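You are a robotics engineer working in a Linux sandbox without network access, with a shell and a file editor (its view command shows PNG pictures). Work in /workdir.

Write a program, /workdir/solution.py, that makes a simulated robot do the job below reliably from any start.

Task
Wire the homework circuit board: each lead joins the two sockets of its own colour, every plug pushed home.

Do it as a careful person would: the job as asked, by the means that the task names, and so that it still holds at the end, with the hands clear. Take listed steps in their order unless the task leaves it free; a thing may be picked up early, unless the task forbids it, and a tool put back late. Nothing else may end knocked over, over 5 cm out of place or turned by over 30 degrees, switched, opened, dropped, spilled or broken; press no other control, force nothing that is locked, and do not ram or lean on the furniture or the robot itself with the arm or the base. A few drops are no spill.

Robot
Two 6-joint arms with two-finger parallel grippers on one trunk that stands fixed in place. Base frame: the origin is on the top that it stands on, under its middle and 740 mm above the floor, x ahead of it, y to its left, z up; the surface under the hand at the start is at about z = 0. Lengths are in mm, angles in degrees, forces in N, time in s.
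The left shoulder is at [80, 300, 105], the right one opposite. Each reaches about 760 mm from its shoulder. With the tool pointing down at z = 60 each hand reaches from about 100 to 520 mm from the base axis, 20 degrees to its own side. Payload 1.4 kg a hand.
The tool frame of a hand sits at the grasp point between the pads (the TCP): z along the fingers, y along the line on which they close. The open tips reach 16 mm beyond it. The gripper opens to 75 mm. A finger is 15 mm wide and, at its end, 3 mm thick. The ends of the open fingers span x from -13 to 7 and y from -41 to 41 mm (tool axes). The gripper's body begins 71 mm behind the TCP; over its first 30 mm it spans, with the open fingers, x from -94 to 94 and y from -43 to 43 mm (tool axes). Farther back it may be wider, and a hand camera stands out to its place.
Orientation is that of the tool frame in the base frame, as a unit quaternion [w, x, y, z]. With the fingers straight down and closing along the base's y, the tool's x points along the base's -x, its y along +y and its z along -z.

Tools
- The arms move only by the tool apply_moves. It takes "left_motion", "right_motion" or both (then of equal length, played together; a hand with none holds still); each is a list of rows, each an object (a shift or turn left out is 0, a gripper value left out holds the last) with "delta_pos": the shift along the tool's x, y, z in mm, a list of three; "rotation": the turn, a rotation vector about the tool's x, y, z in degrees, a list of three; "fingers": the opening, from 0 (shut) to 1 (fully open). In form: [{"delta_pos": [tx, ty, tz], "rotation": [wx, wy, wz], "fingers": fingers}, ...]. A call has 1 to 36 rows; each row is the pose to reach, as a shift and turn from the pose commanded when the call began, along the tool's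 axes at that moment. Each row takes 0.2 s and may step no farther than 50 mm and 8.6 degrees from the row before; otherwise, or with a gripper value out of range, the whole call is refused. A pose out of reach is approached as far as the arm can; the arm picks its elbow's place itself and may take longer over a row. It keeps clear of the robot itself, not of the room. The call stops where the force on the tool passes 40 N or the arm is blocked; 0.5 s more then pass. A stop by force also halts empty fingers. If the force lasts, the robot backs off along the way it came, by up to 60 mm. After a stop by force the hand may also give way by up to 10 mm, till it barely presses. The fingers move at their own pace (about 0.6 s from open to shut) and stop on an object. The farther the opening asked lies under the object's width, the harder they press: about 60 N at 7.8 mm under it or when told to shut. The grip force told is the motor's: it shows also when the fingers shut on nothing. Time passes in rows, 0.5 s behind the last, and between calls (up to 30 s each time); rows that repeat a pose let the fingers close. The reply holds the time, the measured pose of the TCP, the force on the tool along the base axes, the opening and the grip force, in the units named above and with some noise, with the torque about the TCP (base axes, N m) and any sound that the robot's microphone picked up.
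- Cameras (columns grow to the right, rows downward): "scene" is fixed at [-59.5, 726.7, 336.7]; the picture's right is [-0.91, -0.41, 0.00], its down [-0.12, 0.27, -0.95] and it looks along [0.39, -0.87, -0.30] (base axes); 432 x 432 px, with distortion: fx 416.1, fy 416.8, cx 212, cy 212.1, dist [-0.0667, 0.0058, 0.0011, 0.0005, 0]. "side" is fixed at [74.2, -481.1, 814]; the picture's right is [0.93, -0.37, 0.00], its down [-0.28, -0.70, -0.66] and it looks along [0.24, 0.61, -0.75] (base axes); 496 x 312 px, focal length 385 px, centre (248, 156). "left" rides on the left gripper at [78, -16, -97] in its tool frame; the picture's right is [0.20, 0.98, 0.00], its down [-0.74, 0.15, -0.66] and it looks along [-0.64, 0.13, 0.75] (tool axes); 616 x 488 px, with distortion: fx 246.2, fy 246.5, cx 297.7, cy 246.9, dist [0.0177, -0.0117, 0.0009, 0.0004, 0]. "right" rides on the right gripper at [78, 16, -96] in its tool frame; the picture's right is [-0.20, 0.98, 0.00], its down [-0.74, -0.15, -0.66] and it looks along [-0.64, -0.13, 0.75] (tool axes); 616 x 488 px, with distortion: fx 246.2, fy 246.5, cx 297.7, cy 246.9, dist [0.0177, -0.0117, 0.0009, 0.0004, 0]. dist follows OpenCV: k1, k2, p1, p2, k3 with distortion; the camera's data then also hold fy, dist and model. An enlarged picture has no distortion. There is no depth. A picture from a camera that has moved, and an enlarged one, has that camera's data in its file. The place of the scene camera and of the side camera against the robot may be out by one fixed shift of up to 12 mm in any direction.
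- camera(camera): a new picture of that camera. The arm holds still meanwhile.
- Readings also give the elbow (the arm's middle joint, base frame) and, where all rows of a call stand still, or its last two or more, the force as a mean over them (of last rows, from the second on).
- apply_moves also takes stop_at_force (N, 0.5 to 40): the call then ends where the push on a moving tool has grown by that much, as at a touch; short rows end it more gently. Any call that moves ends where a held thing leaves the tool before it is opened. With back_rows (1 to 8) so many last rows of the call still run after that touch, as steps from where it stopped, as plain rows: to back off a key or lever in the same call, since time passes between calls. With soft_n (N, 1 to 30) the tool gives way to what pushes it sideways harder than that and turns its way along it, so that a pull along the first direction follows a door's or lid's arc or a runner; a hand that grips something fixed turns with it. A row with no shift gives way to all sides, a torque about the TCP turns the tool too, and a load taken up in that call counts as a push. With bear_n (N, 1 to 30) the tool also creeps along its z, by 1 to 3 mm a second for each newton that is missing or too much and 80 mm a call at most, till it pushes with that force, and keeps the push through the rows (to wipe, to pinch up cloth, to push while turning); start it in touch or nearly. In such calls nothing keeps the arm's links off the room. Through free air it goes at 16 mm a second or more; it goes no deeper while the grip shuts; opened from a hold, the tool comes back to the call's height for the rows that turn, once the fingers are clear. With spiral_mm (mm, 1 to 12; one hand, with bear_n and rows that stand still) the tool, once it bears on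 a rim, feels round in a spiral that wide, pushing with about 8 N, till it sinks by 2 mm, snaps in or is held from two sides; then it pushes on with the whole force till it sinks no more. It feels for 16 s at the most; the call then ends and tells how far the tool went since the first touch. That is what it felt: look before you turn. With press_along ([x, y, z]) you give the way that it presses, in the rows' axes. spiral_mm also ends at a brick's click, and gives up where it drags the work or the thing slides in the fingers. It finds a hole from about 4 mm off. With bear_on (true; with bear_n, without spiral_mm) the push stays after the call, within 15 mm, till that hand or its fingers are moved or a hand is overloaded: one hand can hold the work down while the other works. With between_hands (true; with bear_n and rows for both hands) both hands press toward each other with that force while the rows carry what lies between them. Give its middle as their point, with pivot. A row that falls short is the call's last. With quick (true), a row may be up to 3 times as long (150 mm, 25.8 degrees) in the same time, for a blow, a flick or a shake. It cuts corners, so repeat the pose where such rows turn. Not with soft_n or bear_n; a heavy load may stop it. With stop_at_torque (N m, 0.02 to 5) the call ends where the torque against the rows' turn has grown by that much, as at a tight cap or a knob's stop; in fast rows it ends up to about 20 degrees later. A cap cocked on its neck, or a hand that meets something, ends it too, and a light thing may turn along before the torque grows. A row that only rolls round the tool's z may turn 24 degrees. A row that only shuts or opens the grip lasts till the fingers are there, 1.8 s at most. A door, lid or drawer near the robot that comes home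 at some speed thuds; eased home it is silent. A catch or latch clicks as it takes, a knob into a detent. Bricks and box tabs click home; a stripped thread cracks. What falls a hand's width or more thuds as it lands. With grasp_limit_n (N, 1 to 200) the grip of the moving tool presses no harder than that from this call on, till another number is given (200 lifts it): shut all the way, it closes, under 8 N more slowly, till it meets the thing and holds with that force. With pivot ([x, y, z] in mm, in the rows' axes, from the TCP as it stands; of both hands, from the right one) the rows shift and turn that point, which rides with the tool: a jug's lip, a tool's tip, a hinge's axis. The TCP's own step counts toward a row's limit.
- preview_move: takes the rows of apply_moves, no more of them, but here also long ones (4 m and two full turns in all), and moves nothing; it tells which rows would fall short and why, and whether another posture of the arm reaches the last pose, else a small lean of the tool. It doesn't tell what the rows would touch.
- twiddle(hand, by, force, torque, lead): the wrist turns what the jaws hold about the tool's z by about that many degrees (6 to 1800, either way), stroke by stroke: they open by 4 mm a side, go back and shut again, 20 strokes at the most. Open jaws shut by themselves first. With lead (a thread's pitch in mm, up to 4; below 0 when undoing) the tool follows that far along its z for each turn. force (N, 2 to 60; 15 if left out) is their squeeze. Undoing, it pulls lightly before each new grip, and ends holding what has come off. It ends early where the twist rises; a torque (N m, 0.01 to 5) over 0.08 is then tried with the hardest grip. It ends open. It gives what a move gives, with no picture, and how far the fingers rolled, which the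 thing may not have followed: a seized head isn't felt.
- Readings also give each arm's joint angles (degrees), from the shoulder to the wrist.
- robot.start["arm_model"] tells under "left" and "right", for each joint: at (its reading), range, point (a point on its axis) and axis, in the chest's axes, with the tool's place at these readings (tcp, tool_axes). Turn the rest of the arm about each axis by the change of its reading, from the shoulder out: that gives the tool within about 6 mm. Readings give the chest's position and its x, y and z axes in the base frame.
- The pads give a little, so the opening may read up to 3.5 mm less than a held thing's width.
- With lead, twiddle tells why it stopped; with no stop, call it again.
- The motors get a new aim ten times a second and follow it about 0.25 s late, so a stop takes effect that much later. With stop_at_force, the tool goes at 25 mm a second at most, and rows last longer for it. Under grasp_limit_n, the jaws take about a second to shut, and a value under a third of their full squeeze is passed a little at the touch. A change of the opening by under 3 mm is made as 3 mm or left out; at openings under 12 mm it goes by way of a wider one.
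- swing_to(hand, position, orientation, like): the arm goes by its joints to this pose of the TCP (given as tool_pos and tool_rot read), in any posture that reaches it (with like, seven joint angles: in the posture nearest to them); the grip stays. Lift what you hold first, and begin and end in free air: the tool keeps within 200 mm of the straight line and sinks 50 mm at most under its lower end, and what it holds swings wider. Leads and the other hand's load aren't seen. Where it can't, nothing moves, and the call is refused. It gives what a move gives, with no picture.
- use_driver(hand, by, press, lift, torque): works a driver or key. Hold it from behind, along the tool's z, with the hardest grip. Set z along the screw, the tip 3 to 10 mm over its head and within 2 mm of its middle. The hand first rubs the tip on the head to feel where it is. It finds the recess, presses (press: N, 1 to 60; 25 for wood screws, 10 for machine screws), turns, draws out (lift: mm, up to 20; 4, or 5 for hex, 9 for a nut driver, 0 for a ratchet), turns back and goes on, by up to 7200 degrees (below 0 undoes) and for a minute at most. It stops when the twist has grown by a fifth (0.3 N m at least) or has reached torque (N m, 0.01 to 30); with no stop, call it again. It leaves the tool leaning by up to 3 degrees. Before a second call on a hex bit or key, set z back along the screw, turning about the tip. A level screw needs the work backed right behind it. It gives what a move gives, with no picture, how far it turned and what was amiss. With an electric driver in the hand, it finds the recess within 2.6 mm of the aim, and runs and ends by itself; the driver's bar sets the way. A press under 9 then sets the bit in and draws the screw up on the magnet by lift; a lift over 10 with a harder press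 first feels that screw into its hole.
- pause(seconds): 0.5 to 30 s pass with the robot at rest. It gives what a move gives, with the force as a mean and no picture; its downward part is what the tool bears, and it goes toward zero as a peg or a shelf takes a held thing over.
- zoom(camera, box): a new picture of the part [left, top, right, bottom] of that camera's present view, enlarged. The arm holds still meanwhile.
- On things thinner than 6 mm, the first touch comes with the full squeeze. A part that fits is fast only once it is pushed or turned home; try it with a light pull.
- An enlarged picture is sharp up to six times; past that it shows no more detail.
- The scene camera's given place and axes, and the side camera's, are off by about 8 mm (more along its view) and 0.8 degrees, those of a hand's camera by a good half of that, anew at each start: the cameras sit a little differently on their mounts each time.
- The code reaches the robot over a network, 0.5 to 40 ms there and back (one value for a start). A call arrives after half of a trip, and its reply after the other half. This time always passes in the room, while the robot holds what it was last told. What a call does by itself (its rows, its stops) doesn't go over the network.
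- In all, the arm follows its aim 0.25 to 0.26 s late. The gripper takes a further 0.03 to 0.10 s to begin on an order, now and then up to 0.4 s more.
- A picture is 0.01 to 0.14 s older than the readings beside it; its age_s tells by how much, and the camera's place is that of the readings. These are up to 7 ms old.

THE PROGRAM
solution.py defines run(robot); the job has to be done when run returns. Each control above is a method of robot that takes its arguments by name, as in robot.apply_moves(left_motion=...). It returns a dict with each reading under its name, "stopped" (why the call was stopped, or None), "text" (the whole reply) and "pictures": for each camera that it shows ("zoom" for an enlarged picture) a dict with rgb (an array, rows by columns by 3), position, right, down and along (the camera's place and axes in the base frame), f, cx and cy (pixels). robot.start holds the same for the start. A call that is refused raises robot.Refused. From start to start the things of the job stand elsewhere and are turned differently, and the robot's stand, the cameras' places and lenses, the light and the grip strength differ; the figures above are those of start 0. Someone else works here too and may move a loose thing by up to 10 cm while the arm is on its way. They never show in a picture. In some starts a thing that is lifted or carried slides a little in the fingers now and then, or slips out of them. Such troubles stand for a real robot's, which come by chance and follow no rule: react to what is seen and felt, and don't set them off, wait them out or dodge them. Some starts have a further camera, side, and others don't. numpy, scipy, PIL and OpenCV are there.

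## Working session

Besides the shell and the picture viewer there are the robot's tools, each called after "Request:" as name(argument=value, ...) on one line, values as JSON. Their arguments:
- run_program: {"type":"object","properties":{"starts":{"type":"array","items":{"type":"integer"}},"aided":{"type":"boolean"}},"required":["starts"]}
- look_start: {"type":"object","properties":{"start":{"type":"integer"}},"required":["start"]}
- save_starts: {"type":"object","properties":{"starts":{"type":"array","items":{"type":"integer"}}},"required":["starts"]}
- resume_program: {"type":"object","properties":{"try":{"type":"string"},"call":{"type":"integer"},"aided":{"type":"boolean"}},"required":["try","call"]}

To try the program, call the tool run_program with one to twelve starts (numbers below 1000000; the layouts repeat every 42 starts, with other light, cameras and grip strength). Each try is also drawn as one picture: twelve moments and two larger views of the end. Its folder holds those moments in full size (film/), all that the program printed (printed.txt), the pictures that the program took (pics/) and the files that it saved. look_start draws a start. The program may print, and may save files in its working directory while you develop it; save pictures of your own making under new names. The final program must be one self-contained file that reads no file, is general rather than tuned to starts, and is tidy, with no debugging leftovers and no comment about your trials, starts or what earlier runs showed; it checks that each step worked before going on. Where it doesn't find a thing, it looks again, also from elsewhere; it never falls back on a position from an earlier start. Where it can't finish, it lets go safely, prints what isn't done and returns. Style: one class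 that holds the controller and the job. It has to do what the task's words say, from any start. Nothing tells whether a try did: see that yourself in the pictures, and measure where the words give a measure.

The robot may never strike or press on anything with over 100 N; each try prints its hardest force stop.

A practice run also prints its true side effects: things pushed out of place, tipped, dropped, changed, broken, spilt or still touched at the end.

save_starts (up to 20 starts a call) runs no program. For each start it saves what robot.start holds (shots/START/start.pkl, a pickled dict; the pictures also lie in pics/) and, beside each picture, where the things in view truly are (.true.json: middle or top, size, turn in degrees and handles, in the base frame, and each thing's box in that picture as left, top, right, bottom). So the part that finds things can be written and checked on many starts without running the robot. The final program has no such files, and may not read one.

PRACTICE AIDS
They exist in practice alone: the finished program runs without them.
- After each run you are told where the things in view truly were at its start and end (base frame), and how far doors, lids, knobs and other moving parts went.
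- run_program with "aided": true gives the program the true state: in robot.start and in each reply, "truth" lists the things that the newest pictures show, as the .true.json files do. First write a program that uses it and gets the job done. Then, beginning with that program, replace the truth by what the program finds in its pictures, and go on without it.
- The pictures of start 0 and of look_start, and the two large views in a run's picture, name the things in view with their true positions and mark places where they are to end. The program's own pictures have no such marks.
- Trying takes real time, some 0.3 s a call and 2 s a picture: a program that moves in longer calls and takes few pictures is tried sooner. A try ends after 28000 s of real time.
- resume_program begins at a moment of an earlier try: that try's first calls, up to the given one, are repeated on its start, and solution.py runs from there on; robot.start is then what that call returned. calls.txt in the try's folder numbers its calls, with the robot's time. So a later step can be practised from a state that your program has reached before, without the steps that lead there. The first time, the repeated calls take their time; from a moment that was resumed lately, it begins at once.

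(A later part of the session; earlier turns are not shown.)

```bash
cd /workdir; sed -n 1,520p job.py
```

```text
"""Wires the homework circuit board: every banana plug goes into a socket of its own colour.

The program calibrates both arms against the printed panel, finds the plugs with the hand
cameras, lays awkward ones down afresh, and pushes each one home under visual guidance.

Frames: all planning is done in the true base frame (mm, degrees). The panel frame has its
origin in the middle of the socket row, x into the board, y to the left and z up. A plug is
described by the middle of its barrel and the unit vector toward its pin.
"""
from types import SimpleNamespace

import cv2
import numpy as np
from scipy.spatial.transform import Rotation


class BoardWirer:
    """The controller of both arms and the wiring job."""

    HANDS = ("left", "right")
    JOINTS = [0, 1, 3, 4, 5, 6]          # the six real joints among the seven that are read
    UP = np.array([0.0, 0.0, 1.0])

    # The panel, from left to right.
    SOCKET_COLOURS = ("yellow", "blue", "red", "black", "red", "yellow", "blue", "black")
    PITCH, DISC_RADIUS, SOCKET_HEIGHT = 41.0, 12.1, 44.0
    FRAME_LINES = (32.2, -37.9)
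    SOCKETS = np.outer(3.5 - np.arange(8), [0.0, PITCH, 0.0])
    PAINT = {"yellow": (190, 150, 25), "blue": (50, 90, 165), "red": (170, 35, 35),
             "black": (50, 48, 45), "panel": (175, 172, 160)}

    # The board and what stands on it as boxes in the panel frame, and bare places on its top.
    BODY = ((0, -170, -80), (100, 170, 37))
    FITTINGS = [((30, 101, 0), (74, 145, 47)), ((39, 110, 0), (65, 136, 81)), ((24, 13, 0), (80, 69, 70)),
                ((30, -57, 0), (74, -25, 55)), ((31, -144, 0), (73, -102, 55))]
    BARE_SPOTS = np.array([(x, y, 36.0) for x, y in ((20, 154), (32, 156), (16, 123), (20, 88), (34, 86), (20, -8),
                                                     (34, -7), (22, -79), (36, -79), (16, -123), (20, -154),
                                                     (32, -156))])

    # A plug along its axis, from the middle of the barrel.
    RADIUS, FRONT, REAR, TIP = 6.0, 14.0, -14.0, 30.0
    CORD_LENGTH, CORD_WIDTH = 400.0, 3.5
    CELL = 1.5                           # of the map of the table

    # The hand, in tool axes.
    FINGER_OUTLINE = np.array([(-29.2, 0, -14), (-6.5, 0, 16), (6, 0, 16),
                               (6, 2.3, 16), (6, 7.2, -10.5), (6, 11.9, -22)])
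    FULL_OPENING = 75.0
    STIFFNESS = np.array([80.0, 80.0, 80.0, 10.0, 10.0, 10.0])     # of the joints, N m per radian

    # The job.
    FEEL_FORCE, HOLD_FORCE, PUSH_FORCES = 3.5, 32.0, (9.0, *range(13, 30, 2))
    PUSH_TILT = 35.0                     # the fingers lean so far, to keep the hand off the board
    HOME_GAP = 1.5                       # a barrel that is seen no farther off the panel is home
    LEEWAY = 14.0                        # a hand that trails its aim farther in free air is caught on something
    MOST_STEPS, MOST_STRIKES = 70, 16

    # Layout of the calibration state: one block for each hand, then the panel's x, y, z, yaw.
    BLOCK = 18
    SPREAD = [2.5] * 6 + [4.0, 4.0, 8.0] + [0.5] * 3 + [0.5] * 3 + [3.5, 3.0, 2.0]
    MID_POSTURE = np.array([0.0, 10.0, 100.0, 55.0, 90.0, 0.0])

    class Trouble(Exception):
        """A step did not work out."""

    def __init__(self, robot):
        self.robot = robot
        self.reading = robot.start
        self.chains = {hand: self.build_chain(hand) for hand in self.HANDS}
        self.mounts = {hand: self.read_mount(hand) for hand in self.HANDS}
        self.state = np.r_[np.zeros(2 * self.BLOCK + 2), self.SOCKET_HEIGHT, 0.0]
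        self.cov = np.diag(np.r_[self.SPREAD, self.SPREAD, 200.0, 200.0, 1.0, 30.0] ** 2)
        self.outline = self.panel_outline()
        self.hull = self.hand_hull()
        self.table_grid = np.stack(np.meshgrid(np.arange(40, 600, self.CELL), np.arange(-345, 470, self.CELL), 0.0,
                                               indexing="ij"), -1)[:, :, 0]
        self.aims = {hand: self.joints(hand) for hand in self.HANDS}
        self.board_known = False
        self.panel_seen = False          # whether the latest look for the panel showed it
        self.seated = set()
        self.hints = []                  # where loose plugs were last seen
        self.mess = np.zeros(self.table_grid.shape[:2], np.float32)
        self.held = None                 # the plug in a hand, in that hand's tool frame
        self.holder = None               # the hand that presses on the board
        self.leeway = {}                 # for the hands that have been among the leads
        self.clicked = False             # whether a plug was heard to go home
        self.gaps = {}                   # how far the plugs in the sockets were seen to stand off
        self.calibrated = set()
        self.failed_holds = {hand: np.zeros(len(self.BARE_SPOTS)) for hand in self.HANDS}
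        self.repeats = [0] * len(self.SOCKETS)
        self.setbacks = dict.fromkeys(self.SOCKET_COLOURS, 0)        # failed steps with each lead
        self.strikes = dict.fromkeys(self.SOCKET_COLOURS, 0)         # those since its last good step
        self.dice = np.random.default_rng(0)

    # ------------------------------------------------------------------ geometry

    @staticmethod
    def turn(vector):
        """Rotation matrices from rotation vectors in degrees."""
        return Rotation.from_rotvec(np.radians(vector)).as_matrix()

    @staticmethod
    def turn_vector(matrix):
        return np.degrees(Rotation.from_matrix(matrix).as_rotvec())

    @staticmethod
    def unit(vector):
        return vector / (np.linalg.norm(vector, axis=-1, keepdims=True) + 1e-12)

    @staticmethod
    def bearing(vector):
        return np.degrees(np.arctan2(vector[..., 1], vector[..., 0]))

    @staticmethod
    def towards(bearing):
        angle = np.radians(bearing)
        return np.stack([np.cos(angle), np.sin(angle), 0 * angle], -1)

    @staticmethod
    def wrap(angle):
        return (angle + 180.0) % 360.0 - 180.0

    @staticmethod
    def attitude(heading, tilt, roll=0.0):
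        """Tool axes with the camera looking along the heading, the fingers tilted that way and rolled to its left."""
        angles = np.stack(np.broadcast_arrays(heading, roll, np.negative(tilt)), -1)
        return Rotation.from_euler("ZXY", angles, degrees=True).as_matrix() * (-1.0, 1.0, -1.0)

    @staticmethod
    def combinations(*values):
        return [grid.ravel().astype(float) for grid in np.meshgrid(*values, indexing="ij")]

    @classmethod
    def align(cls, start, goal):
        """The least rotation that takes one unit vector to another."""
        normal = np.cross(start, goal)
        return cls.turn(cls.unit(normal) * np.degrees(np.arctan2(np.linalg.norm(normal), start @ goal)))

    @staticmethod
    def jacobian(function, at, step=1e-3):
        value = function(at)
        return value, np.stack([(function(at + step * e) - value) / step for e in np.eye(len(at))], -1)

    # ------------------------------------------------------------------ arm model

    def build_chain(self, hand):
        model = self.robot.start["arm_model"][hand]
        chest = np.array(self.robot.start["chest position"])
        axes = self.unit(np.array(model["axis"])[self.JOINTS])
        skews = np.array([np.cross(np.eye(3), axis) for axis in axes])
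        points, tcp = np.array(model["point"])[self.JOINTS] + chest, np.array(model["tcp"]) + chest
        return SimpleNamespace(
            at=np.array(model["at"])[self.JOINTS], limits=np.array(model["range"])[self.JOINTS], points=points,
            axes=axes, skews=skews, squares=skews @ skews, tcp=tcp, levers=np.cross(axes, tcp - points),
            tool=Rotation.from_matrix(np.array(model["tool_axes"]).T).as_matrix())

    def forward(self, hand, joints, links=False):
        """Tool poses for joint angles of shape (..., 6); with links, also the joints' places and axes."""
        chain = self.chains[hand]
        angles = np.radians(joints - chain.at)[..., None, None]
        turns = np.eye(3) + np.sin(angles) * chain.skews + (1 - np.cos(angles)) * chain.squares
        rot, shift, places, axes = np.eye(3), np.zeros(np.shape(joints)[:-1] + (3,)), [], []
        for i, point in enumerate(chain.points):
            places.append(rot @ point + shift)
            rot = rot @ turns[..., i, :, :]
            shift = places[-1] - rot @ point
            axes.append(rot @ chain.axes[i])
        pose = rot @ chain.tcp + shift, rot @ chain.tool
        return pose + (np.stack(places, -2), np.stack(axes, -2)) if links else pose

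    def inverse(self, hand, pos, rot, guess=None, rounds=20):
        """Joint angles for tool poses, whatever the limits, and how far they miss the poses."""
        chain = self.chains[hand]
        pos, rot = np.asarray(pos, float), np.asarray(rot, float)
        if guess is None:
            swing = self.bearing(pos + rot @ [-44.0, 0.0, -166.0] - chain.points[0])
            heading = self.bearing(rot[..., 1]) - 90.0
            guess = self.MID_POSTURE + np.zeros(pos.shape[:-1] + (6,))
            guess[..., 0] = swing * np.sign(chain.axes[0, 2])
            guess[..., 5] = self.wrap(heading - swing) * np.sign(chain.axes[5, 2])
        joints = np.array(guess, float)
        for _ in range(rounds):
            now, axes_now, places, axes = self.forward(hand, joints, links=True)
            twist = Rotation.from_matrix(rot @ np.swapaxes(axes_now, -1, -2)).as_rotvec()
            error = np.concatenate([pos - now, 200 * twist], -1)
            miss = np.linalg.norm(error, axis=-1)
            if miss.max() < 0.005:
                break
            jac = np.concatenate([np.cross(axes, now[..., None, :] - places), 200 * axes], -1)
            step = np.linalg.solve(jac @ np.swapaxes(jac, -1, -2) + 30 * np.eye(6), jac @ error[..., None])
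            step = np.degrees(step[..., 0])
            joints += step / np.maximum(1, np.abs(step).max(-1, keepdims=True) / 25)
            joints[..., 2] = np.maximum(joints[..., 2], 12.0)
        return joints, miss

    def errors(self, hand, state=None):
        """The calibrated errors of one arm and its camera. In the start posture the TCP is read about right."""
        block = (self.state if state is None else state)[self.HANDS.index(hand) * self.BLOCK:]
        return SimpleNamespace(offsets=block[:6], camera_shift=block[6:9], camera_turn=block[9:12],
                               sag=np.r_[0, block[12:15], 0, 0] / 50,
                               shift=block[15:18] - np.radians(block[:6]) @ self.chains[hand].levers)

    def faded(self, hand, joints, shift):
        """What is left of an arm's error of place at these postures: it fades where the arm is stretched."""
        pos, _, places, axes = self.forward(hand, joints, links=True)
        jac = np.concatenate([np.cross(axes, pos[..., None, :] - places), 200 * axes], -1)
        turns = np.linalg.solve(jac @ np.swapaxes(jac, -1, -2) + np.eye(6), jac[..., :3] @ shift[:, None])
        return shift / np.maximum(np.degrees(np.abs(turns).max(-2)) / 9.0, 1.0)

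    def true_pose(self, hand, joints, state=None, links=False):
        """Where the tool truly is at these joint readings."""
        error = self.errors(hand, state)
        pos, *rest = self.forward(hand, joints + error.offsets + error.sag * (joints - self.MID_POSTURE), links)
        return (pos + self.faded(hand, joints, error.shift), *rest)

    def solve(self, hand, pos, rot):
        """Joint readings that truly give these poses, and the least room left to a joint limit."""
        error, true = self.errors(hand), None
        shift = error.shift
        for _ in range(5):
            true, miss = self.inverse(hand, pos - shift, rot, true, 20 if true is None else 3)
            joints = (true - error.offsets + error.sag * self.MID_POSTURE) / (1 + error.sag)
            change = self.faded(hand, joints, error.shift) - shift
            shift = shift + 0.8 * change
            if np.abs(change).max() < 0.2 and miss.max() < 0.5:
                break
        return joints, np.where(miss < 0.5, self.room(hand, joints), -90.0)

    def room(self, hand, joints):
        limits = self.chains[hand].limits
        room = np.minimum(joints - limits[:, 0], limits[:, 1] - joints)
        room[..., 2] = np.minimum(room[..., 2] - 20, (joints[..., 2] - 21) / 2.2)   # the elbow is best half bent
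        return room.min(-1)

    def strain(self, hand, joints, force, point):
        """How far past their place the joints must be aimed to exert a force at a point, both in tool axes."""
        pos, rot, places, axes = self.forward(hand, joints, links=True)
        levers = np.cross(axes, (pos + rot @ point)[..., None, :] - places) / 1000
        return np.degrees((levers @ rot @ force[..., None])[..., 0] / self.STIFFNESS)

    def strength(self, hand, joints, direction, point):
        """The force that an arm can exert before it trails its aim so far that it counts as blocked."""
        strain = self.strain(hand, joints, direction, point)
        (pos, rot), (aim, aim_rot) = self.forward(hand, joints), self.forward(hand, joints + strain)
        turn = np.linalg.norm(self.turn_vector(aim_rot @ np.swapaxes(rot, -1, -2)), axis=-1)
        return 1 / np.max([np.linalg.norm(aim - pos, axis=-1) / 190, np.abs(strain).max(-1) / 28, turn / 45], axis=0)

    def read_pose(self, hand):
        w, x, y, z = self.reading[hand + "_tool_rot"]
        return np.array(self.reading[hand + "_tool_pos"]), Rotation.from_quat([x, y, z, w]).as_matrix()

    def joints(self, hand):
        """The present joint readings, refined by the finer reading of the tool's pose."""
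        rough = np.array(self.reading[hand + "_joint angles"])[self.JOINTS]
        return self.inverse(hand, *self.read_pose(hand), rough)[0]

    def pose(self, hand):
        return self.true_pose(hand, self.joints(hand))

    def width(self, hand):
        return self.reading[hand + "_width"]

    def panel(self, state=None):
        """Origin and axes of the panel."""
        state = self.state if state is None else state
        return state[-4:-1], self.turn([0, 0, state[-1]])

    def socket(self, index):
        origin, axes = self.panel()
        return origin + axes @ self.SOCKETS[index]

    def other(self, hand):
        return self.HANDS[1 - self.HANDS.index(hand)]

    # ------------------------------------------------------------------ clearance

    @staticmethod
    def hand_hull():
        """Balls round the hand as rows of x, y, z, radius and the side of the finger that carries them."""
        finger = [(3, 1.5, 13, 2), (-3, 1.5, 13, 2), (2, 3, 2, 4), (-15, 3, 2, 4), (0, 5, -12, 6),
                  (-16, 5, -12, 6), (-29, 5, -12, 6), (-3, 9, -28, 9), (-24, 9, -28, 9), (-43, 9, -28, 9),
                  (-8, 13, -47, 14), (-36, 16, -47, 14), (-62, 22, -45, 12), (-82, 30, -55, 12)]
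        balls = [(x, side * y, z, r, side) for x, y, z, r in finger for side in (-1, 1)]
        balls += [(x, y, -82, 19, 0) for x in (-12, -44, -76) for y in (-32, 0, 32)]
        balls += [(-44, 0, z, 34, 0) for z in (-120, -165, -205, -240)]
        balls += [(10, 0, -125, 16, 0), (45, 0, -115, 20, 0), (84, -14, -103, 17, 0), (84, 14, -103, 17, 0)]
        return np.array(balls, float)

    def hull_points(self, pos, rot, opening):
        local = self.hull[:, :3] + np.multiply.outer(np.multiply.outer(opening, self.hull[:, 4]), [0, 0.5, 0])
        return np.asarray(pos)[..., None, :] + local @ np.swapaxes(rot, -1, -2)

    @staticmethod
    def box_distance(points, low, high):
        outside = np.maximum(np.asarray(low) - points, points - np.asarray(high))
        return np.linalg.norm(np.maximum(outside, 0), axis=-1) + np.minimum(outside.max(-1), 0)

    def foot_distance(self, points):
        """Distance from points to the pole in the robot's middle and to the feet of its arms."""
        gaps = [self.box_distance(points, (-45, -45, -50), (45, 45, 900))]
        for chain in self.chains.values():
            foot = chain.points[0] * (1, 1, 0)
            gaps.append(self.box_distance(points, foot - (60, 45, 50), foot + (45, 45, 150)))
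        return np.min(gaps, axis=0)

    def foot_gap(self, pos, rot):
        return (self.foot_distance(self.hull_points(pos, rot, 25.0)) - self.hull[:, 3]).min(-1)

    def obstacle_distance(self, points, body=True):
        """Distance from points to the board, the things on it, the plugs in it, the robot's feet and their plates."""
        gaps = [self.foot_distance(points)]
        gaps += [self.box_distance(points - chain.points[0] * (1, 1, 0), (-40, -102, -50), (38, 102, 12))
                 for chain in self.chains.values()]
        if self.board_known:
            origin, axes = self.panel()
            local = (points - origin) @ axes
            boxes = [self.BODY] * body + self.FITTINGS + self.plug_boxes()
            gaps += [self.box_distance(local, low, high) for low, high in boxes]
        return np.min(gaps, axis=0)

    def plug_boxes(self):
        return [(self.SOCKETS[i] + (-36, -6, -6), self.SOCKETS[i] + (0, 6, 6)) for i in self.seated]

    def clearance(self, pos, rot, opening, body=True):
        """Room between the hand at these poses and the fixed obstacles."""
        return (self.obstacle_distance(self.hull_points(pos, rot, opening), body) - self.hull[:, 3]).min(-1)

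    def arm_balls(self, hand, joints):
        """Centres and radii of balls round a whole arm."""
        pos, rot, places, _ = self.true_pose(hand, joints, links=True)
        steps = np.linspace(0, 1, 6)[:, None]
        links = [places[..., i:i + 1, :] * (1 - steps) + places[..., i + 1:i + 2, :] * steps for i in (1, 2)]
        centres = np.concatenate([self.hull_points(pos, rot, 30.0)] + links, -2)
        return centres, np.r_[self.hull[:, 3] + 4, [45.0] * 12]

    def arm_gap(self, hand, joints, other_joints=None):
        """Room between one arm at these joint angles and the other arm, by default where it stands."""
        other = self.other(hand)
        mine, radii = self.arm_balls(hand, joints)
        theirs, their_radii = self.arm_balls(other, self.joints(other) if other_joints is None else other_joints)
        gaps = np.linalg.norm(mine[..., None, :] - theirs, axis=-1) - radii[:, None] - their_radii
        return gaps.min((-1, -2))

    # ------------------------------------------------------------------ motion

    def command(self, name, **arguments):
        """Calls one of the robot's controls and gives its reply."""
        try:
            return getattr(self.robot, name)(**arguments)
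        except self.robot.Refused as refusal:
            raise self.Trouble(f"{name} was refused: {refusal}") from refusal

    def send(self, hand, rows, **options):
        """Plays rows with one hand and keeps the readings. Gives why the move was stopped, or None."""
        self.reading = self.command("apply_moves", **{hand + "_motion": rows}, **options)
        self.clicked |= "snap" in str(self.reading.get("heard"))
        if self.reading["stopped"]:
            self.aims[hand] = self.joints(hand)
        return self.reading["stopped"]

    def sample_path(self, hand, route, stride):
        """Joint angles along a route, at most a stride (mm) and a lawful turn apart."""
        path = []
        for start, end in zip(route, route[1:]):
            fine = np.linspace(start, end, 21)
            pos, rot = self.forward(hand, fine)
            shift = np.linalg.norm(np.diff(pos, axis=0), axis=1).max() * 20
            turn = np.linalg.norm(self.turn_vector(rot[1:] @ np.swapaxes(rot[:-1], 1, 2)), axis=1).max() * 20
            count = int(np.ceil(max(shift / stride, turn / min(7.5, stride / 3), 1)))
            path += list(np.linspace(start, end, count + 1)[1:]) + [end]
        return np.array(path[:-1])

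    def rows(self, hand, path, last):
        """Postures as rows of a move, counted from a posture that stands for the present aim."""
        origin, axes = self.forward(hand, last)
        pos, rot = self.forward(hand, path)
        return [{"delta_pos": shift.tolist(), "rotation": turn.tolist()}
                for shift, turn in zip((pos - origin) @ axes, self.turn_vector(axes.T @ rot))]

    def play(self, hand, path, last, opening=None):
        for first in range(0, len(path), 22):
            chunk = path[first:first + 22]
            rows = self.rows(hand, chunk, last)
            if opening is not None:
                rows[0]["fingers"] = opening / self.FULL_OPENING
            if self.send(hand, rows):
                raise self.Trouble(f"the {hand} hand was {self.reading['stopped']}")
            last = self.aims[hand] = chunk[-1]

    def permitted(self, hand, pos, rot):
        """Whether the robot, which keeps its arms off its own body, lets a hand come down to a pose."""
        if self.foot_gap(pos, rot) > 70:
            return True
        start, goal = self.joints(hand), self.solve(hand, pos - 4 * self.UP, rot)[0]
        path = np.vstack([np.linspace(start, self.raised(hand, goal, 150.0, 0.0), 6)[1:], goal])
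        try:
            return "body" not in self.robot.preview_move(**{hand + "_motion": self.rows(hand, path, start)})["text"]
        except self.robot.Refused:
            return False

    def follow(self, hand, route, stride=35.0, opening=None, start=None):
        """Moves through joint-space waypoints, by default counted from where the arm is read to be."""
        start = self.joints(hand) if start is None else start
        self.play(hand, self.sample_path(hand, [start] + list(route), stride), start, opening)

    def move(self, hand, pos, rot, stride=15.0, opening=None):
        """A short, direct move to a true pose."""
        joints, room = self.solve(hand, pos, rot)
        if room < -20:
            raise self.Trouble(f"the {hand} hand cannot reach {np.round(pos)}")
        limits = self.chains[hand].limits
        self.follow(hand, [np.clip(joints, limits[:, 0] + 0.5, limits[:, 1] - 0.5)], stride, opening)

    def shift(self, hand, by, stride=15.0, opening=None):
        pos, rot = self.pose(hand)
        self.move(hand, pos + by, rot, stride, opening)

    def exert(self, hand, force=(0.0, 0.0, 0.0), point=(0.0, 0.0, 0.0), goal=None):
        """Aims the soft joints so that at a posture, by default the present one, the hand exerts this force."""
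        goal = self.joints(hand) if goal is None else goal
        aim = goal + self.strain(hand, goal, np.array(force), np.array(point))
        self.follow(hand, [aim], stride=12.0, start=self.aims[hand])

    def lag(self, hand):
        """Where the tool is, from where it is aimed."""
        return self.read_pose(hand)[0] - self.forward(hand, self.aims[hand])[0]

    def relax(self, hand):
        """Takes the load off a hand where it stands."""
        for _ in range(2):
            if np.linalg.norm(self.lag(hand)) > 4.0:
                self.exert(hand)

    def raised(self, hand, joints, height, retreat):
        """A posture like this one, drawn back from the board and at least so high, with the elbow still bent."""
        chain, (pos, rot) = self.chains[hand], self.true_pose(hand, joints)
        pos = np.r_[pos[:2], max(pos[2], height)] - retreat * self.panel()[1][:, 0]
        inward = self.unit((chain.points[0] - pos) * (1, 1, 0))
        for lifted, room in zip(*self.solve(hand, pos + np.outer((0, 15, 30, 50), inward), np.array([rot] * 4))):
            if room > -60 and lifted[2] > 30:
                return np.clip(lifted, chain.limits[:, 0] + 2, chain.limits[:, 1] - 2)
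        return joints

    def route_to(self, hand, goal, lowest, opening=None):
        """Joint-space waypoints that reach a posture clear of everything, or None."""
        start, opening = self.joints(hand), self.width(hand) if opening is None else opening
        best, best_room = None, -np.inf
        for height in (lowest, 110.0, 150.0, 180.0):
            for back_out, back_in in ((0, 0), (50, 0), (0, 50), (50, 50), (110, 110), (-50, -50), (-90, -90)):
                route = [self.raised(hand, start, height, back_out), self.raised(hand, goal, height, back_in), goal]
                path = np.vstack([start, self.sample_path(hand, [start] + route, 12.0)])
                pos, rot = self.true_pose(hand, path)
                above = (self.hull_points(pos, rot, opening)[..., 2] - self.hull[:, 3]).min(-1) - 12
                gaps = np.minimum(self.clearance(pos, rot, opening), self.arm_gap(hand, path))
                if self.held and self.held.hand == hand:
                    gaps = np.minimum(gaps, self.obstacle_distance(pos + rot @ self.tip(self.held)))
                # Near its two ends the path need not be clearer than these ends are.
                ends = [np.linalg.norm(pos - pos[i], axis=1) + 2 * np.abs(path - path[i]).max(1) for i in (0, -1)]
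                room = min((gap - np.minimum.reduce([np.full(len(path), wanted), gap[0] - 2 + 0.1 * ends[0],
                                                     gap[-1] - 2 + 0.1 * ends[1]])).min()
                           for gap, wanted in ((gaps, 22.0), (above, 14.0)))
                if room >= 0:
                    return route
                if room > best_room:
                    best, best_room = route, room
        return best if best_room > -10 else None

    def glide(self, hand, route, stride, opening):
        """Follows a route through free air. A hand that has been among the leads goes in stages, and back if held."""
        start = self.joints(hand)
        path = np.vstack([start, self.sample_path(hand, [start] + route, stride)])
        way = np.cumsum(np.linalg.norm(np.diff(self.forward(hand, path)[0], axis=0), axis=1))
        stages = way // 60 * (hand in self.leeway)
        for stage in np.unique(stages):
            rows = 1 + np.flatnonzero(stages == stage)
            self.play(hand, path[rows], path[rows[0] - 1], opening)
            if np.linalg.norm(self.lag(hand)) > self.leeway.get(hand, np.inf):
                self.leeway[hand] += 4.0
                self.play(hand, path[rows[-1] - 1::-1], path[rows[-1]])
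                raise self.Trouble(f"something holds the {hand} hand back")

    def snagged(self, hand):
        return self.leeway.get(hand, 0.0) > self.LEEWAY

    def travel(self, hand, pos, rot, lowest=60.0, stride=35.0, opening=None):
        """Goes to a true pose by way of free air."""
        goal, room = self.solve(hand, pos, rot)
        route = self.route_to(hand, goal, lowest, opening) if room > 0 else None
        if route is None:
            raise self.Trouble(f"no free way for the {hand} hand to {np.round(pos)}")
        self.glide(hand, route, stride, opening)

    def set_jaws(self, hand, opening, limit=200.0):
        """Moves the fingers, which press no harder than a limit. Gives the opening that they come to."""
        self.send(hand, [{"fingers": opening / self.FULL_OPENING}] * 2, grasp_limit_n=limit)
        return self.width(hand)

    def parking(self, hand):
        side = 1 if hand == "left" else -1
        return np.array([270.0, side * 400.0, 190.0]), self.attitude(side * 20, 20)

    def parked(self, hand):
        return np.linalg.norm(self.pose(hand)[0] - self.parking(hand)[0]) < 30

    def park(self, hand):
        """Takes a hand out to its own side."""
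        if not self.parked(hand):
            self.travel(hand, *self.parking(hand), lowest=110.0, stride=45.0)
            self.leeway.pop(hand, None)

    # ------------------------------------------------------------------ cameras

    @staticmethod
    def told_pose(picture):
        axes = np.array([picture["right"], picture["down"], picture["along"]]).T
        return np.array(picture["position"]), Rotation.from_matrix(axes).as_matrix()

    def read_mount(self, hand):
        """The place and axes of a hand's camera in its tool frame, as the robot tells them."""
        pos, rot = self.read_pose(hand)
```

```bash
cd /workdir; sed -n 520,960p job.py
```

```text
        pos, rot = self.read_pose(hand)
        place, axes = self.told_pose(self.robot.start["pictures"][hand])
        return (place - pos) @ rot, rot.T @ axes

    def snap(self, hand, box=None):
        """A picture of a hand's camera, or of a part of its view, with the posture it was taken in."""
        if box is None:
            data = self.command("camera", camera=hand)["pictures"][hand]
        else:
            data = self.command("zoom", camera=hand, box=[int(round(edge)) for edge in box])["pictures"]["zoom"]
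        place, axes = self.told_pose(data)
        rot = axes @ self.mounts[hand][1].T
        pos = place - rot @ self.mounts[hand][0]
        view = self.make_view(hand, data, self.inverse(hand, pos, rot, self.joints(hand))[0])
        view.log = np.log(view.rgb.astype(np.float32) + 8)
        return view

    def make_view(self, hand, data, joints):
        lens = np.array([[data["f"], 0, data["cx"]], [0, data.get("fy", data["f"]), data["cy"]], [0, 0, 1.0]])
        dist = np.array(data.get("dist", np.zeros(5)), float)
        return self.place_view(SimpleNamespace(hand=hand, rgb=np.asarray(data["rgb"]), opening=self.width(hand),
                                               lens=lens, dist=dist, joints=joints))

    def close_look(self, hand, point, reach, board=True):
        """An enlarged and painted view of what lies within reach of a point."""
        wide = self.make_view(hand, self.robot.start["pictures"][hand], self.joints(hand))
        size, distance = np.array(wide.rgb.shape[1::-1]), np.linalg.norm(point - wide.origin)
        half = np.clip(reach * wide.lens[0, 0] / distance, 41, 200) * size / size[1]
        middle = np.clip(self.project(wide, point), half, size - half)
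        return self.paint(self.snap(hand, np.r_[middle - half, middle + half]), distance, board)

    def camera_in_tool(self, hand, state=None):
        error, (place, axes) = self.errors(hand, state), self.mounts[hand]
        return place + axes @ error.camera_shift, self.turn(error.camera_turn) @ axes

    def camera_pose(self, hand, joints, state=None):
        pos, rot = self.true_pose(hand, joints, state)
        place, axes = self.camera_in_tool(hand, state)
        return pos + rot @ place, rot @ axes

    def place_view(self, view):
        """Gives a view its true pose by the present calibration."""
        view.origin, view.axes = self.camera_pose(view.hand, view.joints)
        view.tool = self.true_pose(view.hand, view.joints)
        return view

    @staticmethod
    def pixels(view, points):
        """Pixels of points given in the camera's frame."""
        depth = np.maximum(points[..., 2], 1e-3)
        x, y = points[..., 0] / depth, points[..., 1] / depth
        k1, k2, p1, p2, k3 = view.dist
        r2 = np.minimum(x * x + y * y, 3.0)
        gain = 1 + r2 * (k1 + r2 * (k2 + r2 * k3))
        u = x * gain + 2 * p1 * x * y + p2 * (r2 + 2 * x * x)
        v = y * gain + 2 * p2 * x * y + p1 * (r2 + 2 * y * y)
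        return np.stack([view.lens[0, 0] * u + view.lens[0, 2], view.lens[1, 1] * v + view.lens[1, 2]], -1)

    def project(self, view, points):
        return self.pixels(view, (points - view.origin) @ view.axes)

    @staticmethod
    def inside(view, pixels, margin=1):
        height, width = view.rgb.shape[:2]
        return ((pixels > margin) & (pixels < (width - 1 - margin, height - 1 - margin))).all(-1)

    @staticmethod
    def sample(image, pixels):
        grid = np.clip(pixels.reshape(-1, pixels.shape[-2], 2), -9, 9000).astype(np.float32)
        values = cv2.remap(image, grid[..., 0], grid[..., 1], cv2.INTER_LINEAR, borderMode=cv2.BORDER_REPLICATE)
        return values.reshape(pixels.shape[:-1] + image.shape[2:])

    @staticmethod
    def tint(log):
        """Redness, blueness and lightness from the logarithms of the colour channels."""
        return np.stack([log[..., 0] - log[..., 1], log[..., 2] - log[..., 1], 0.7 * log.mean(-1)], -1)

    def paint_tint(self, name):
        return self.tint(np.log(np.array(self.PAINT[name], np.float32) + 8))

    # ------------------------------------------------------------------ the panel

    def panel_outline(self):
        """Points on the rims of the discs and on the frame lines, with what is expected across them."""
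        marks = []
        for index, centre in enumerate(self.SOCKETS):
            for angle in np.arange(24) * np.pi / 12:
                normal = np.array([0, np.cos(angle), np.sin(angle)])
                marks.append((centre + self.DISC_RADIUS * normal, normal, index))
            marks += [(centre + (0, across, height), self.UP, -1)
                      for across in np.linspace(-14, 14, 5) for height in self.FRAME_LINES]
        points, normals, discs = map(np.array, zip(*marks))
        contrast = [self.paint_tint(name) - self.paint_tint("panel") for name in self.SOCKET_COLOURS]
        channels = [{"yellow": 2, "blue": 0}.get(name, 1) for name in self.SOCKET_COLOURS]
        return SimpleNamespace(points=points, normals=normals, discs=discs,
                               contrast=np.array(contrast + [self.UP])[discs], channel=np.array(channels + [1])[discs])

    def panel_guesses(self, view, distances, yaws):
        """The best places for the row of discs, by matching it on upright planes in front of the camera."""
        step = 4
        across, up = np.meshgrid(np.arange(-168.0, 169.0), np.arange(20.0, -21.0, -1))
        row = np.zeros(across.shape + (3,), np.float32) + self.paint_tint("panel")
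        for centre, name in zip(self.SOCKETS, self.SOCKET_COLOURS):
            row[np.hypot(across + centre[1], up) < self.DISC_RADIUS] = self.paint_tint(name)
        row = cv2.GaussianBlur(row, (0, 0), step / 2)[::step, ::step].copy()
        image = cv2.GaussianBlur(self.tint(view.log), (0, 0), 1)
        across, up = np.meshgrid(np.arange(-480, 481, step), np.arange(64, -65, -step))
        plane = np.stack([0 * across, -across, up], -1)
        guesses = []
        for yaw in yaws:
            axes = self.turn([0, 0, yaw])
            for distance in distances:
                points = np.r_[view.origin[:2], self.SOCKET_HEIGHT] + (plane + (distance, 0, 0)) @ axes.T
                scores = cv2.matchTemplate(self.sample(image, self.project(view, points)), row, cv2.TM_CCOEFF_NORMED)
                _, score, _, (column, line) = cv2.minMaxLoc(scores)
                guesses.append((score, points[line + row.shape[0] // 2, column + row.shape[1] // 2], axes))
        return [guess[1:] for guess in sorted(guesses, key=lambda guess: -guess[0])[:6]]

    def panel_edges(self, view, origin, axes, reach):
        """Seeks each outline point within reach of its place; gives which were found, and their rays."""
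        outline, gap = self.outline, 6
        offsets = np.arange(-reach - 2, reach + 2.01, 0.25)
        points = (outline.points[:, None] + offsets[:, None] * outline.normals[:, None]) @ axes.T + origin
        pixels = self.pixels(view, points)
        found = (self.inside(view, pixels) & (points[..., 2] > 20)).all(1)
        logs, rows = self.sample(view.log, pixels), np.arange(len(points))
        grey = logs[rows, :, outline.channel]
        inner, outer = self.tint(logs[:, :-2 * gap]), self.tint(logs[:, 2 * gap:])
        pale = (np.abs(outer[..., 0]) < 0.35) & (np.abs(outer[..., 1] + 0.1) < 0.45)
        size = np.linalg.norm(outline.contrast, axis=1, keepdims=True)
        along = ((inner - outer) * outline.contrast[:, None]).sum(-1) / size
        right_colour = (along > 0.8 * np.linalg.norm(inner - outer, axis=-1)) & (along > 0.25 * size)
        rise = np.exp(grey[:, gap + 2:2 - gap]) - np.exp(grey[:, gap - 2:-gap - 2])
        before, middle, after = grey[:, :-2 * gap], grey[:, gap:-gap], grey[:, 2 * gap:]
        dark_line = (np.minimum(before, after) - middle > 0.04) & (np.abs(before - after) < 0.25)
        scores = pale * np.where(outline.discs[:, None] >= 0, right_colour * rise,
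                                 dark_line * ((before + after) / 2 - middle))
        peak, best = scores.argmax(1), scores.max(1)
        close = np.abs(np.arange(scores.shape[1]) - peak[:, None]) <= gap
        weights = np.maximum(scores - 0.6 * best[:, None], 0) * close
        offset = weights @ offsets[gap:-gap] / (weights.sum(1) + 1e-9)
        found &= (best > 0) & (peak > 0) & (peak < scores.shape[1] - 1)
        return found, (outline.points + offset[:, None] * outline.normals) @ axes.T + origin

    def fit_panel(self, view, origin, axes):
        """Fits the panel's pose in the camera's frame, from a guess in the base frame."""
        outline, pivot = self.outline, np.array([0.0, 0.0, 150.0])
        origin, axes = (origin - view.origin) @ view.axes, view.axes.T @ axes
        prior = np.diag(np.r_[[15.0] * 3, [3.0] * 3] ** -2)

        def moved(change):
            turn = self.turn(change[3:])
            return turn @ (origin - pivot) + pivot + change[:3], turn @ axes

        def misses(change, rays, chosen):
            centre, frame = moved(change)
            eye, rays, discs = -centre @ frame, rays[chosen] @ frame, outline.discs[chosen]
            hits = eye - rays * eye[0] / rays[:, :1]
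            return np.where(discs >= 0, np.linalg.norm(hits - self.SOCKETS[discs], axis=1) - self.DISC_RADIUS,
                            hits[:, 2] - outline.points[chosen, 2])

        change = np.zeros(6)
        for reach in (8.0, 5.0, 3.0, 1.5):
            found, rays = self.panel_edges(view, *moved(change), reach)
            chosen = found & ((outline.discs >= 0) | (reach <= 3))
            if chosen.sum() < 20:
                return None
            for step in range(5):
                miss, jac = self.jacobian(lambda c: misses(c, rays, chosen), change)
                weights = 4 / (1 + (miss / max(0.3, reach / (2 + step))) ** 2) ** 2
                information = jac.T @ (jac * weights[:, None])
                change -= np.linalg.solve(information + prior, jac.T @ (weights * miss) + prior @ change)
        good = np.flatnonzero(chosen)[np.abs(misses(change, rays, chosen)) < 0.6]
        rims = np.bincount(outline.discs[good] + 1, minlength=9)[1:]
        if (rims >= 10).sum() < 2 or len(good) < max(45, 0.6 * chosen.sum()):
            return None
        centre, frame = moved(change)
        return SimpleNamespace(origin=centre, axes=frame, pivot=pivot, support=len(good), rims=rims,
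                               cov=np.linalg.inv(information / 2 + prior))

    def search_panel(self, view):
        """Finds the panel anywhere in a view; three discs must be there, as two colours occur twice."""
        fits = [self.fit_panel(view, *guess)
                for guess in self.panel_guesses(view, 110 * 1.04 ** np.arange(40), range(-42, 43, 6))]
        fits = [fit for fit in fits if fit and (fit.rims >= 10).sum() >= 3]
        return max(fits, key=lambda fit: fit.support, default=None)

    # ------------------------------------------------------------------ calibration

    def absorb(self, mismatch, noise):
        """Updates the calibration and the panel's pose so that a mismatch goes toward zero."""
        state = self.state
        for _ in range(2):
            miss, jac = self.jacobian(mismatch, state)
            gain = self.cov @ jac.T @ np.linalg.inv(jac @ self.cov @ jac.T + noise)
            state = self.state - gain @ (miss + jac @ (self.state - state))
        self.state, self.cov = state, self.cov - gain @ jac @ self.cov

    def loosen_panel(self, shift, turn):
        """Allows for the board having moved on the table."""
        self.cov[[-4, -3, -1], [-4, -3, -1]] += np.array([shift, shift, turn]) ** 2

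    def see_panel(self, view):
        """Measures the panel in a view and learns from it. Gives the fit, or None if it is not seen."""
        fit = self.fit_panel(view, *self.panel()) if self.board_known else None
        if fit is None or fit.support < 90:
            fit = max(filter(None, [fit, self.search_panel(view)]), key=lambda f: f.support, default=None)
        self.panel_seen = fit is not None
        if fit is None:
            return None

        def mismatch(state):
            eye, eye_axes = self.camera_pose(view.hand, view.joints, state)
            origin, axes = self.panel(state)
            turn = eye_axes.T @ axes @ fit.axes.T
            shift = (origin - eye) @ eye_axes - fit.pivot - turn @ (fit.origin - fit.pivot)
            return np.r_[shift, self.turn_vector(turn)]

        noise = fit.cov + np.diag(np.r_[[0.8] * 3, [0.25] * 3] ** 2)
        miss, jac = self.jacobian(mismatch, self.state)
        if not self.board_known or miss @ np.linalg.solve(jac @ self.cov @ jac.T + noise, miss) > 30:
            seen = view.origin + view.axes @ fit.origin
            self.state[[-4, -3, -1]] = *seen[:2], self.bearing(view.axes @ fit.axes[:, 0])
            self.loosen_panel(50.0, 10.0)
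        self.absorb(mismatch, noise)
        self.board_known = True
        self.place_view(view)
        return fit

    def see_fingers(self, views):
        """Places the camera against the fingers, by the outline that stays the same in several views."""
        view = views[0]
        corners = self.FINGER_OUTLINE + (0, view.opening / 2, 0)
        pieces = [a + (b - a) * (np.arange(count)[:, None] + 0.5) / count
                  for a, b, count in zip(corners, corners[1:], (14, 6, 2, 12, 6))]
        ways = np.repeat(self.unit(np.diff(corners, axis=0)), [len(piece) for piece in pieces], axis=0)
        points = np.vstack(pieces + [piece * (1, -1, 1) for piece in pieces])
        ways = np.vstack([ways, ways * (-1, 1, -1)])
        greys = [cv2.GaussianBlur(seen.log.mean(-1), (0, 0), 0.7) for seen in views]
        slopes = np.median(np.gradient(greys, axis=(2, 1)), axis=1).transpose(1, 2, 0).astype(np.float32)

        def expected(state, shift=0.0):
            place, axes = self.camera_in_tool(view.hand, state)
            return self.pixels(view, (points + shift - place) @ axes)

        normals = self.unit(expected(self.state, 0.1 * ways) - expected(self.state))[:, ::-1] * (1, -1)
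        axes, steps = self.camera_in_tool(view.hand)[1], np.arange(-10, 10.1, 0.5)
        shifts = np.array([axes @ (x, y, z) for x in steps for y in steps for z in (-6, -3, 0, 3, 6)])
        trials = expected(self.state, shifts[:, None])
        pixels = trials[np.minimum((self.sample(slopes, trials) * normals).sum(-1), 0.08).sum(-1).argmax()]
        offsets = np.arange(-2.5, 2.51, 0.25)
        rise = (self.sample(slopes, pixels[:, None] + offsets[:, None] * normals[:, None]) * normals[:, None]).sum(-1)
        weights = np.maximum(rise - 0.6 * rise.max(1, keepdims=True), 0) + 1e-9
        edges = pixels + (weights @ offsets / weights.sum(1))[:, None] * normals
        clear = rise.max(1) > 0.03
        if clear.mean() < 0.7:
            return False
        self.absorb(lambda state: ((expected(state) - edges) * normals).sum(1)[clear], np.eye(clear.sum()) * 0.8 ** 2)
        return True

    def find_board(self, hand):
        """Looks for the board from one high place after another."""
        side = 1 if hand == "left" else -1
        for x, y, z, heading in ((250, 150, 215, -8), (210, 60, 200, 5), (230, 260, 215, -25), (190, 200, 190, 0)):
            pos = np.array([x, side * y, z], float)
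            self.travel(hand, pos, self.attitude(side * heading + (side < 0) * 12, 36), lowest=150.0)
            view = self.snap(hand)
            if self.see_panel(view):
                return view
        raise self.Trouble("the board is not to be seen")

    def confirm_board(self):
        """Seeks the board afresh if the latest look did not show it."""
        if not self.panel_seen:
            hand = min(self.HANDS, key=self.parked)
            self.park(self.other(hand))
            self.find_board(hand)

    def calibrate(self, hand):
        """Views the panel in varied postures to learn the arm's joint offsets and the camera's place."""
        side = 1 if hand == "left" else -1
        views = [self.find_board(hand)]
        # Each stand: distance in front of the panel, place along it, height, heading and tilt.
        stands = [(130, -60, 130, 10, 15), (100, -40, 110, 35, 38), (150, 110, 120, -35, 8),
                  (90, 120, 110, -25, 42), (110, 40, 90, 0, 30), (160, 0, 150, 30, 25)]
        for ahead, along, height, heading, tilt in stands:
            origin, axes = self.panel()
            rot = self.attitude(self.state[-1] + side * heading, tilt)
            for nearer in range(0, 200, 25):
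                pos = origin * (1, 1, 0) + axes @ (-ahead, side * (along + nearer), height)
                if self.solve(hand, pos, rot)[1] > 4 and self.clearance(pos, rot, self.FULL_OPENING) > 25:
                    self.travel(hand, pos, rot)
                    views.append(self.snap(hand))
                    self.see_panel(views[-1])
                    break
        if len(views) < 3 or not self.see_fingers(views):
            raise self.Trouble(f"the {hand} camera does not show its fingers")

    def leave_start(self, hand):
        """Rises clear of anything on the table, then draws back."""
        pos, rot = self.pose(hand)
        self.move(hand, np.r_[pos[:2], 142.0], rot @ self.turn([0, -3, 0]), opening=self.FULL_OPENING)
        self.move(hand, np.array([pos[0] - 40, pos[1], 185.0]), self.attitude(0, 12), stride=25.0)

    # ------------------------------------------------------------------ seeing plugs

    def hidden(self, view, board=True):
        """The pixels taken up by the hand's own fingers, and by the board and the other arm."""
        pos, rot = view.tool
        pad = self.FINGER_OUTLINE[:5]
        root = np.array([(6, 0, -10.5), (6, 7.2, -10.5), (-29.2, 0, -14), (-29.2, 8, -14), (6, 0, -52), (6, 26, -52),
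                         (-60, 0, -45), (-60, 45, -45)])
        solids = [pos + ((part + (0, view.opening / 2, 0)) * (1, side, 1)) @ rot.T
                  for part in (pad, root) for side in (-1, 1)]
        solids.append(pos + self.corners((-95, -80, -71), (0, 80, -56)) @ rot.T)
        if board:
            origin, axes = self.panel()
            boxes = [((0, -171, -44), (100, 171, 37))] + self.FITTINGS + self.plug_boxes()
            solids += [origin + self.corners(low, high) @ axes.T for low, high in boxes]
            other = self.other(view.hand)
            solids += [centre + self.corners([-radius] * 3, [radius] * 3)
                       for centre, radius in zip(*self.arm_balls(other, self.joints(other)))]
        mask = np.zeros(view.rgb.shape[:2], np.uint8)
        for solid in solids:
            local = (np.linspace(solid[:, None], solid, 8).reshape(-1, 3) - view.origin) @ view.axes
            local = local[local[:, 2] > 0.3 * np.linalg.norm(local, axis=1)]
            if len(local) > 2:
                cv2.fillConvexPoly(mask, cv2.convexHull(np.int32(self.pixels(view, local))), 1)
        return cv2.dilate(mask, np.ones((int(view.lens[0, 0] / 60),) * 2, np.uint8)) > 0

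    @staticmethod
    def corners(low, high):
        return np.array(np.meshgrid(*zip(low, high)), float).reshape(3, -1).T

    def paint(self, view, distance, board=True):
        """Gives a view maps of how much each pixel looks like each lead (0 to 1), and of what is hidden."""
        scale = view.lens[0, 0] / distance
        log = cv2.GaussianBlur(view.log, (0, 0), 0.5 + 0.12 * scale)
        tint, hidden, window = self.tint(log)[..., :2], self.hidden(view, board), (int(26 * scale) | 1,) * 2
        dark = cv2.morphologyEx(np.where(hidden, 0, log[..., 0]), cv2.MORPH_CLOSE, np.ones(window)) - log[..., 0]
        pale = ~hidden & (np.abs(tint - (0.1, -0.2)) < 0.3).all(-1) & (dark < 0.4)
        weight = pale.astype(np.float32)[..., None] + np.zeros(2, np.float32)
        usual = np.median(tint[pale], axis=0) if pale.any() else np.zeros(2, np.float32)
        ground = (cv2.blur(tint * weight, window) + 0.05 * usual) / (cv2.blur(weight, window) + 0.05)
        red, blue = np.moveaxis(tint - ground, -1, 0)
        maps = {"yellow": (-blue - 0.18) / 0.5, "red": (red - 0.3) / 0.55, "blue": (blue - red - 0.4) / 0.8}
        maps = {name: np.clip(level, 0, 1) for name, level in maps.items()}
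        # Black plastic is greyer than a shadow on the table, as well as darker.
        black = np.minimum((dark + 4 * np.minimum(blue - red, 0.25) - 0.55) / 0.9, (dark - 0.15) / 0.4)
        fringe = np.ones((2 * int(1 + 0.3 * scale) + 1,) * 2)
        maps["black"] = np.clip(black, 0, 1) * np.clip(1.3 - 3 * cv2.dilate(sum(maps.values()), fringe), 0, 1)
        glint = cv2.getStructuringElement(cv2.MORPH_ELLIPSE, (int(3.5 * scale) | 1,) * 2)
        view.maps = {name: cv2.morphologyEx(level, cv2.MORPH_CLOSE, glint) for name, level in maps.items()}
        view.covers = {name: cv2.dilate(sum(maps.values()) - level, fringe) for name, level in maps.items()}
        view.smooth = log
        view.hidden, view.pale = hidden.astype(np.float32), pale.astype(np.float32)
        return view

    def silhouette(self, centre, axis, eye):
        """Points on the outline of barrels as seen from the eye, and the outward directions there."""
        side = self.unit(np.cross(axis, eye - centre))[..., None, :]
        axis, centre = axis[..., None, :], centre[..., None, :]
        near = np.cross(side, axis)
        along = np.linspace(-12, 12, 9)[:, None]
        points = [centre + along * axis + sign * self.RADIUS * side for sign in (-1, 1)]
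        normals = [sign * side + 0 * along for sign in (-1, 1)]
        for end, angles in ((self.FRONT, np.linspace(-60, 60, 7)), (self.REAR, [-66, -54, -42, 42, 54, 66])):
            angles = np.radians(angles)[:, None]
            sight = self.unit(eye - centre - end * axis)
            facing = (sight * axis).sum(-1, keepdims=True) * np.sign(end)
            bulge = -near * np.where(facing > 0, 1, -1)
            points.append(centre + end * axis + (self.RADIUS - 0.3) * (np.sin(angles) * side + np.cos(angles) * bulge))
            normals.append(self.unit(np.sin(angles) * np.abs(facing) * side
                                     + np.cos(angles) * np.sign(end) * np.cross(sight, side)))
        return np.concatenate(points, -2), np.concatenate(normals, -2)

    def level(self, view, colour, points):
        """How much the view shows a colour at these points, and whether it can tell."""
        pixels = self.project(view, points)
        shown = self.inside(view, pixels) & (self.sample(view.hidden, pixels) < 0.5)
        return self.sample(view.maps[colour], pixels), shown

    def covered(self, view, colour, points):
        """Whether the view shows another lead at these points, in place of the one of this colour."""
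        pixels = self.project(view, points)
        return (self.sample(view.covers[colour], pixels) > 0.6) & (self.sample(view.maps[colour], pixels) < 0.4)

    def outline_score(self, view, colour, centres, axes):
        """How well the outlines of barrels at these poses match the view."""
        points, normals = self.silhouette(centres, axes, view.origin)
        inner, seen = self.level(view, colour, points - 1.8 * normals)
        outer, free = self.level(view, colour, points + 1.8 * normals)
        seen &= ~self.covered(view, colour, points - 1.8 * normals)
        return np.where(seen & free, inner - outer, 0.3).mean(-1)

    def plug_score(self, view, colour, centre, axis):
        """How well plugs at these poses match the view: by their outline, and by a cord at the rear alone."""
        score = self.outline_score(view, colour, centre, axis)
        side = self.unit(np.cross(axis, view.origin - centre))
        centre, axis, side = (vector[..., None, None, :] for vector in (centre, axis, side))
        along, across = np.array([18, 21, 25, 30, 36, 42])[:, None, None], np.arange(-3, 4, 1.5)[:, None]
        for sign in (-1, 1):
            level, seen = self.level(view, colour, centre + sign * along * axis + across * side)
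            score -= 0.3 * sign * np.where(seen, level, 0.4).max(-1).mean(-1)
        return score

    def fit_plug(self, view, colour, centre, axis):
        """Fits the outline of a plug that lies on the table, or on a cord, near this pose."""
        heading, start = self.bearing(axis), np.r_[centre[:2], self.RADIUS]

        def place(change):
            return start + change[:3], self.unit(self.towards(heading + change[3]) + self.UP * np.radians(change[4]))

        change, prior = np.zeros(5), np.diag(np.array([10, 10, 0.7, 20, 1.5]) ** -2)
        for reach in (4.0, 2.5, 1.5):
            points, normals = self.silhouette(*place(change), view.origin)
            offsets = np.linspace(-reach - 0.8, reach + 0.8, 2 * int(5 * reach) + 9)
            levels, seen = self.level(view, colour, points[:, None] + offsets[:, None] * normals[:, None])
            seen &= ~self.covered(view, colour, points - 0.8 * normals)[:, None]
            drop = (levels[:, :-8] - levels[:, 8:]) * seen[:, :-8] * seen[:, 8:]
            drop *= 1 - 0.3 * np.abs(offsets[4:-4]) / reach
            close = np.abs(np.arange(drop.shape[1]) - drop.argmax(1)[:, None]) <= 6
            weights = np.maximum(drop - 0.6 * drop.max(1, keepdims=True), 0) * close + 1e-9
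            sights = self.unit(points + (weights @ offsets[4:-4] / weights.sum(1))[:, None] * normals - view.origin)
            across = self.unit(normals - sights * (normals * sights).sum(1, keepdims=True))
            found = drop.max(1) > 0.2
            for step in range(3):
                miss, jac = self.jacobian(lambda c: ((self.silhouette(*place(c), view.origin)[0] - view.origin)
                                                     * across).sum(1), change)
                weights = 4 * found / (1 + (miss / max(0.6, reach / (1 + step))) ** 2) ** 2
                information = jac.T @ (jac * weights[:, None]) + prior
                change -= np.linalg.solve(information, jac.T @ (weights * miss) + prior @ change)
        centre, axis = place(change)
        found &= np.abs(miss) < max(0.9, 1.4 * np.linalg.norm(centre - view.origin) / view.lens[0, 0])
        return SimpleNamespace(colour=colour, centre=centre, axis=axis, view=view, support=found.mean(),
                               score=self.plug_score(view, colour, centre, axis),
                               visible=seen[:, len(offsets) // 2].mean())

    def match_plug(self, view, colour, seed):
        """The lying plug that best fits the view round a point, or None if none fits well."""
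        heading, along, across = self.combinations(range(0, 360, 10), range(-12, 13, 2), np.arange(-3, 4, 1.5))
```

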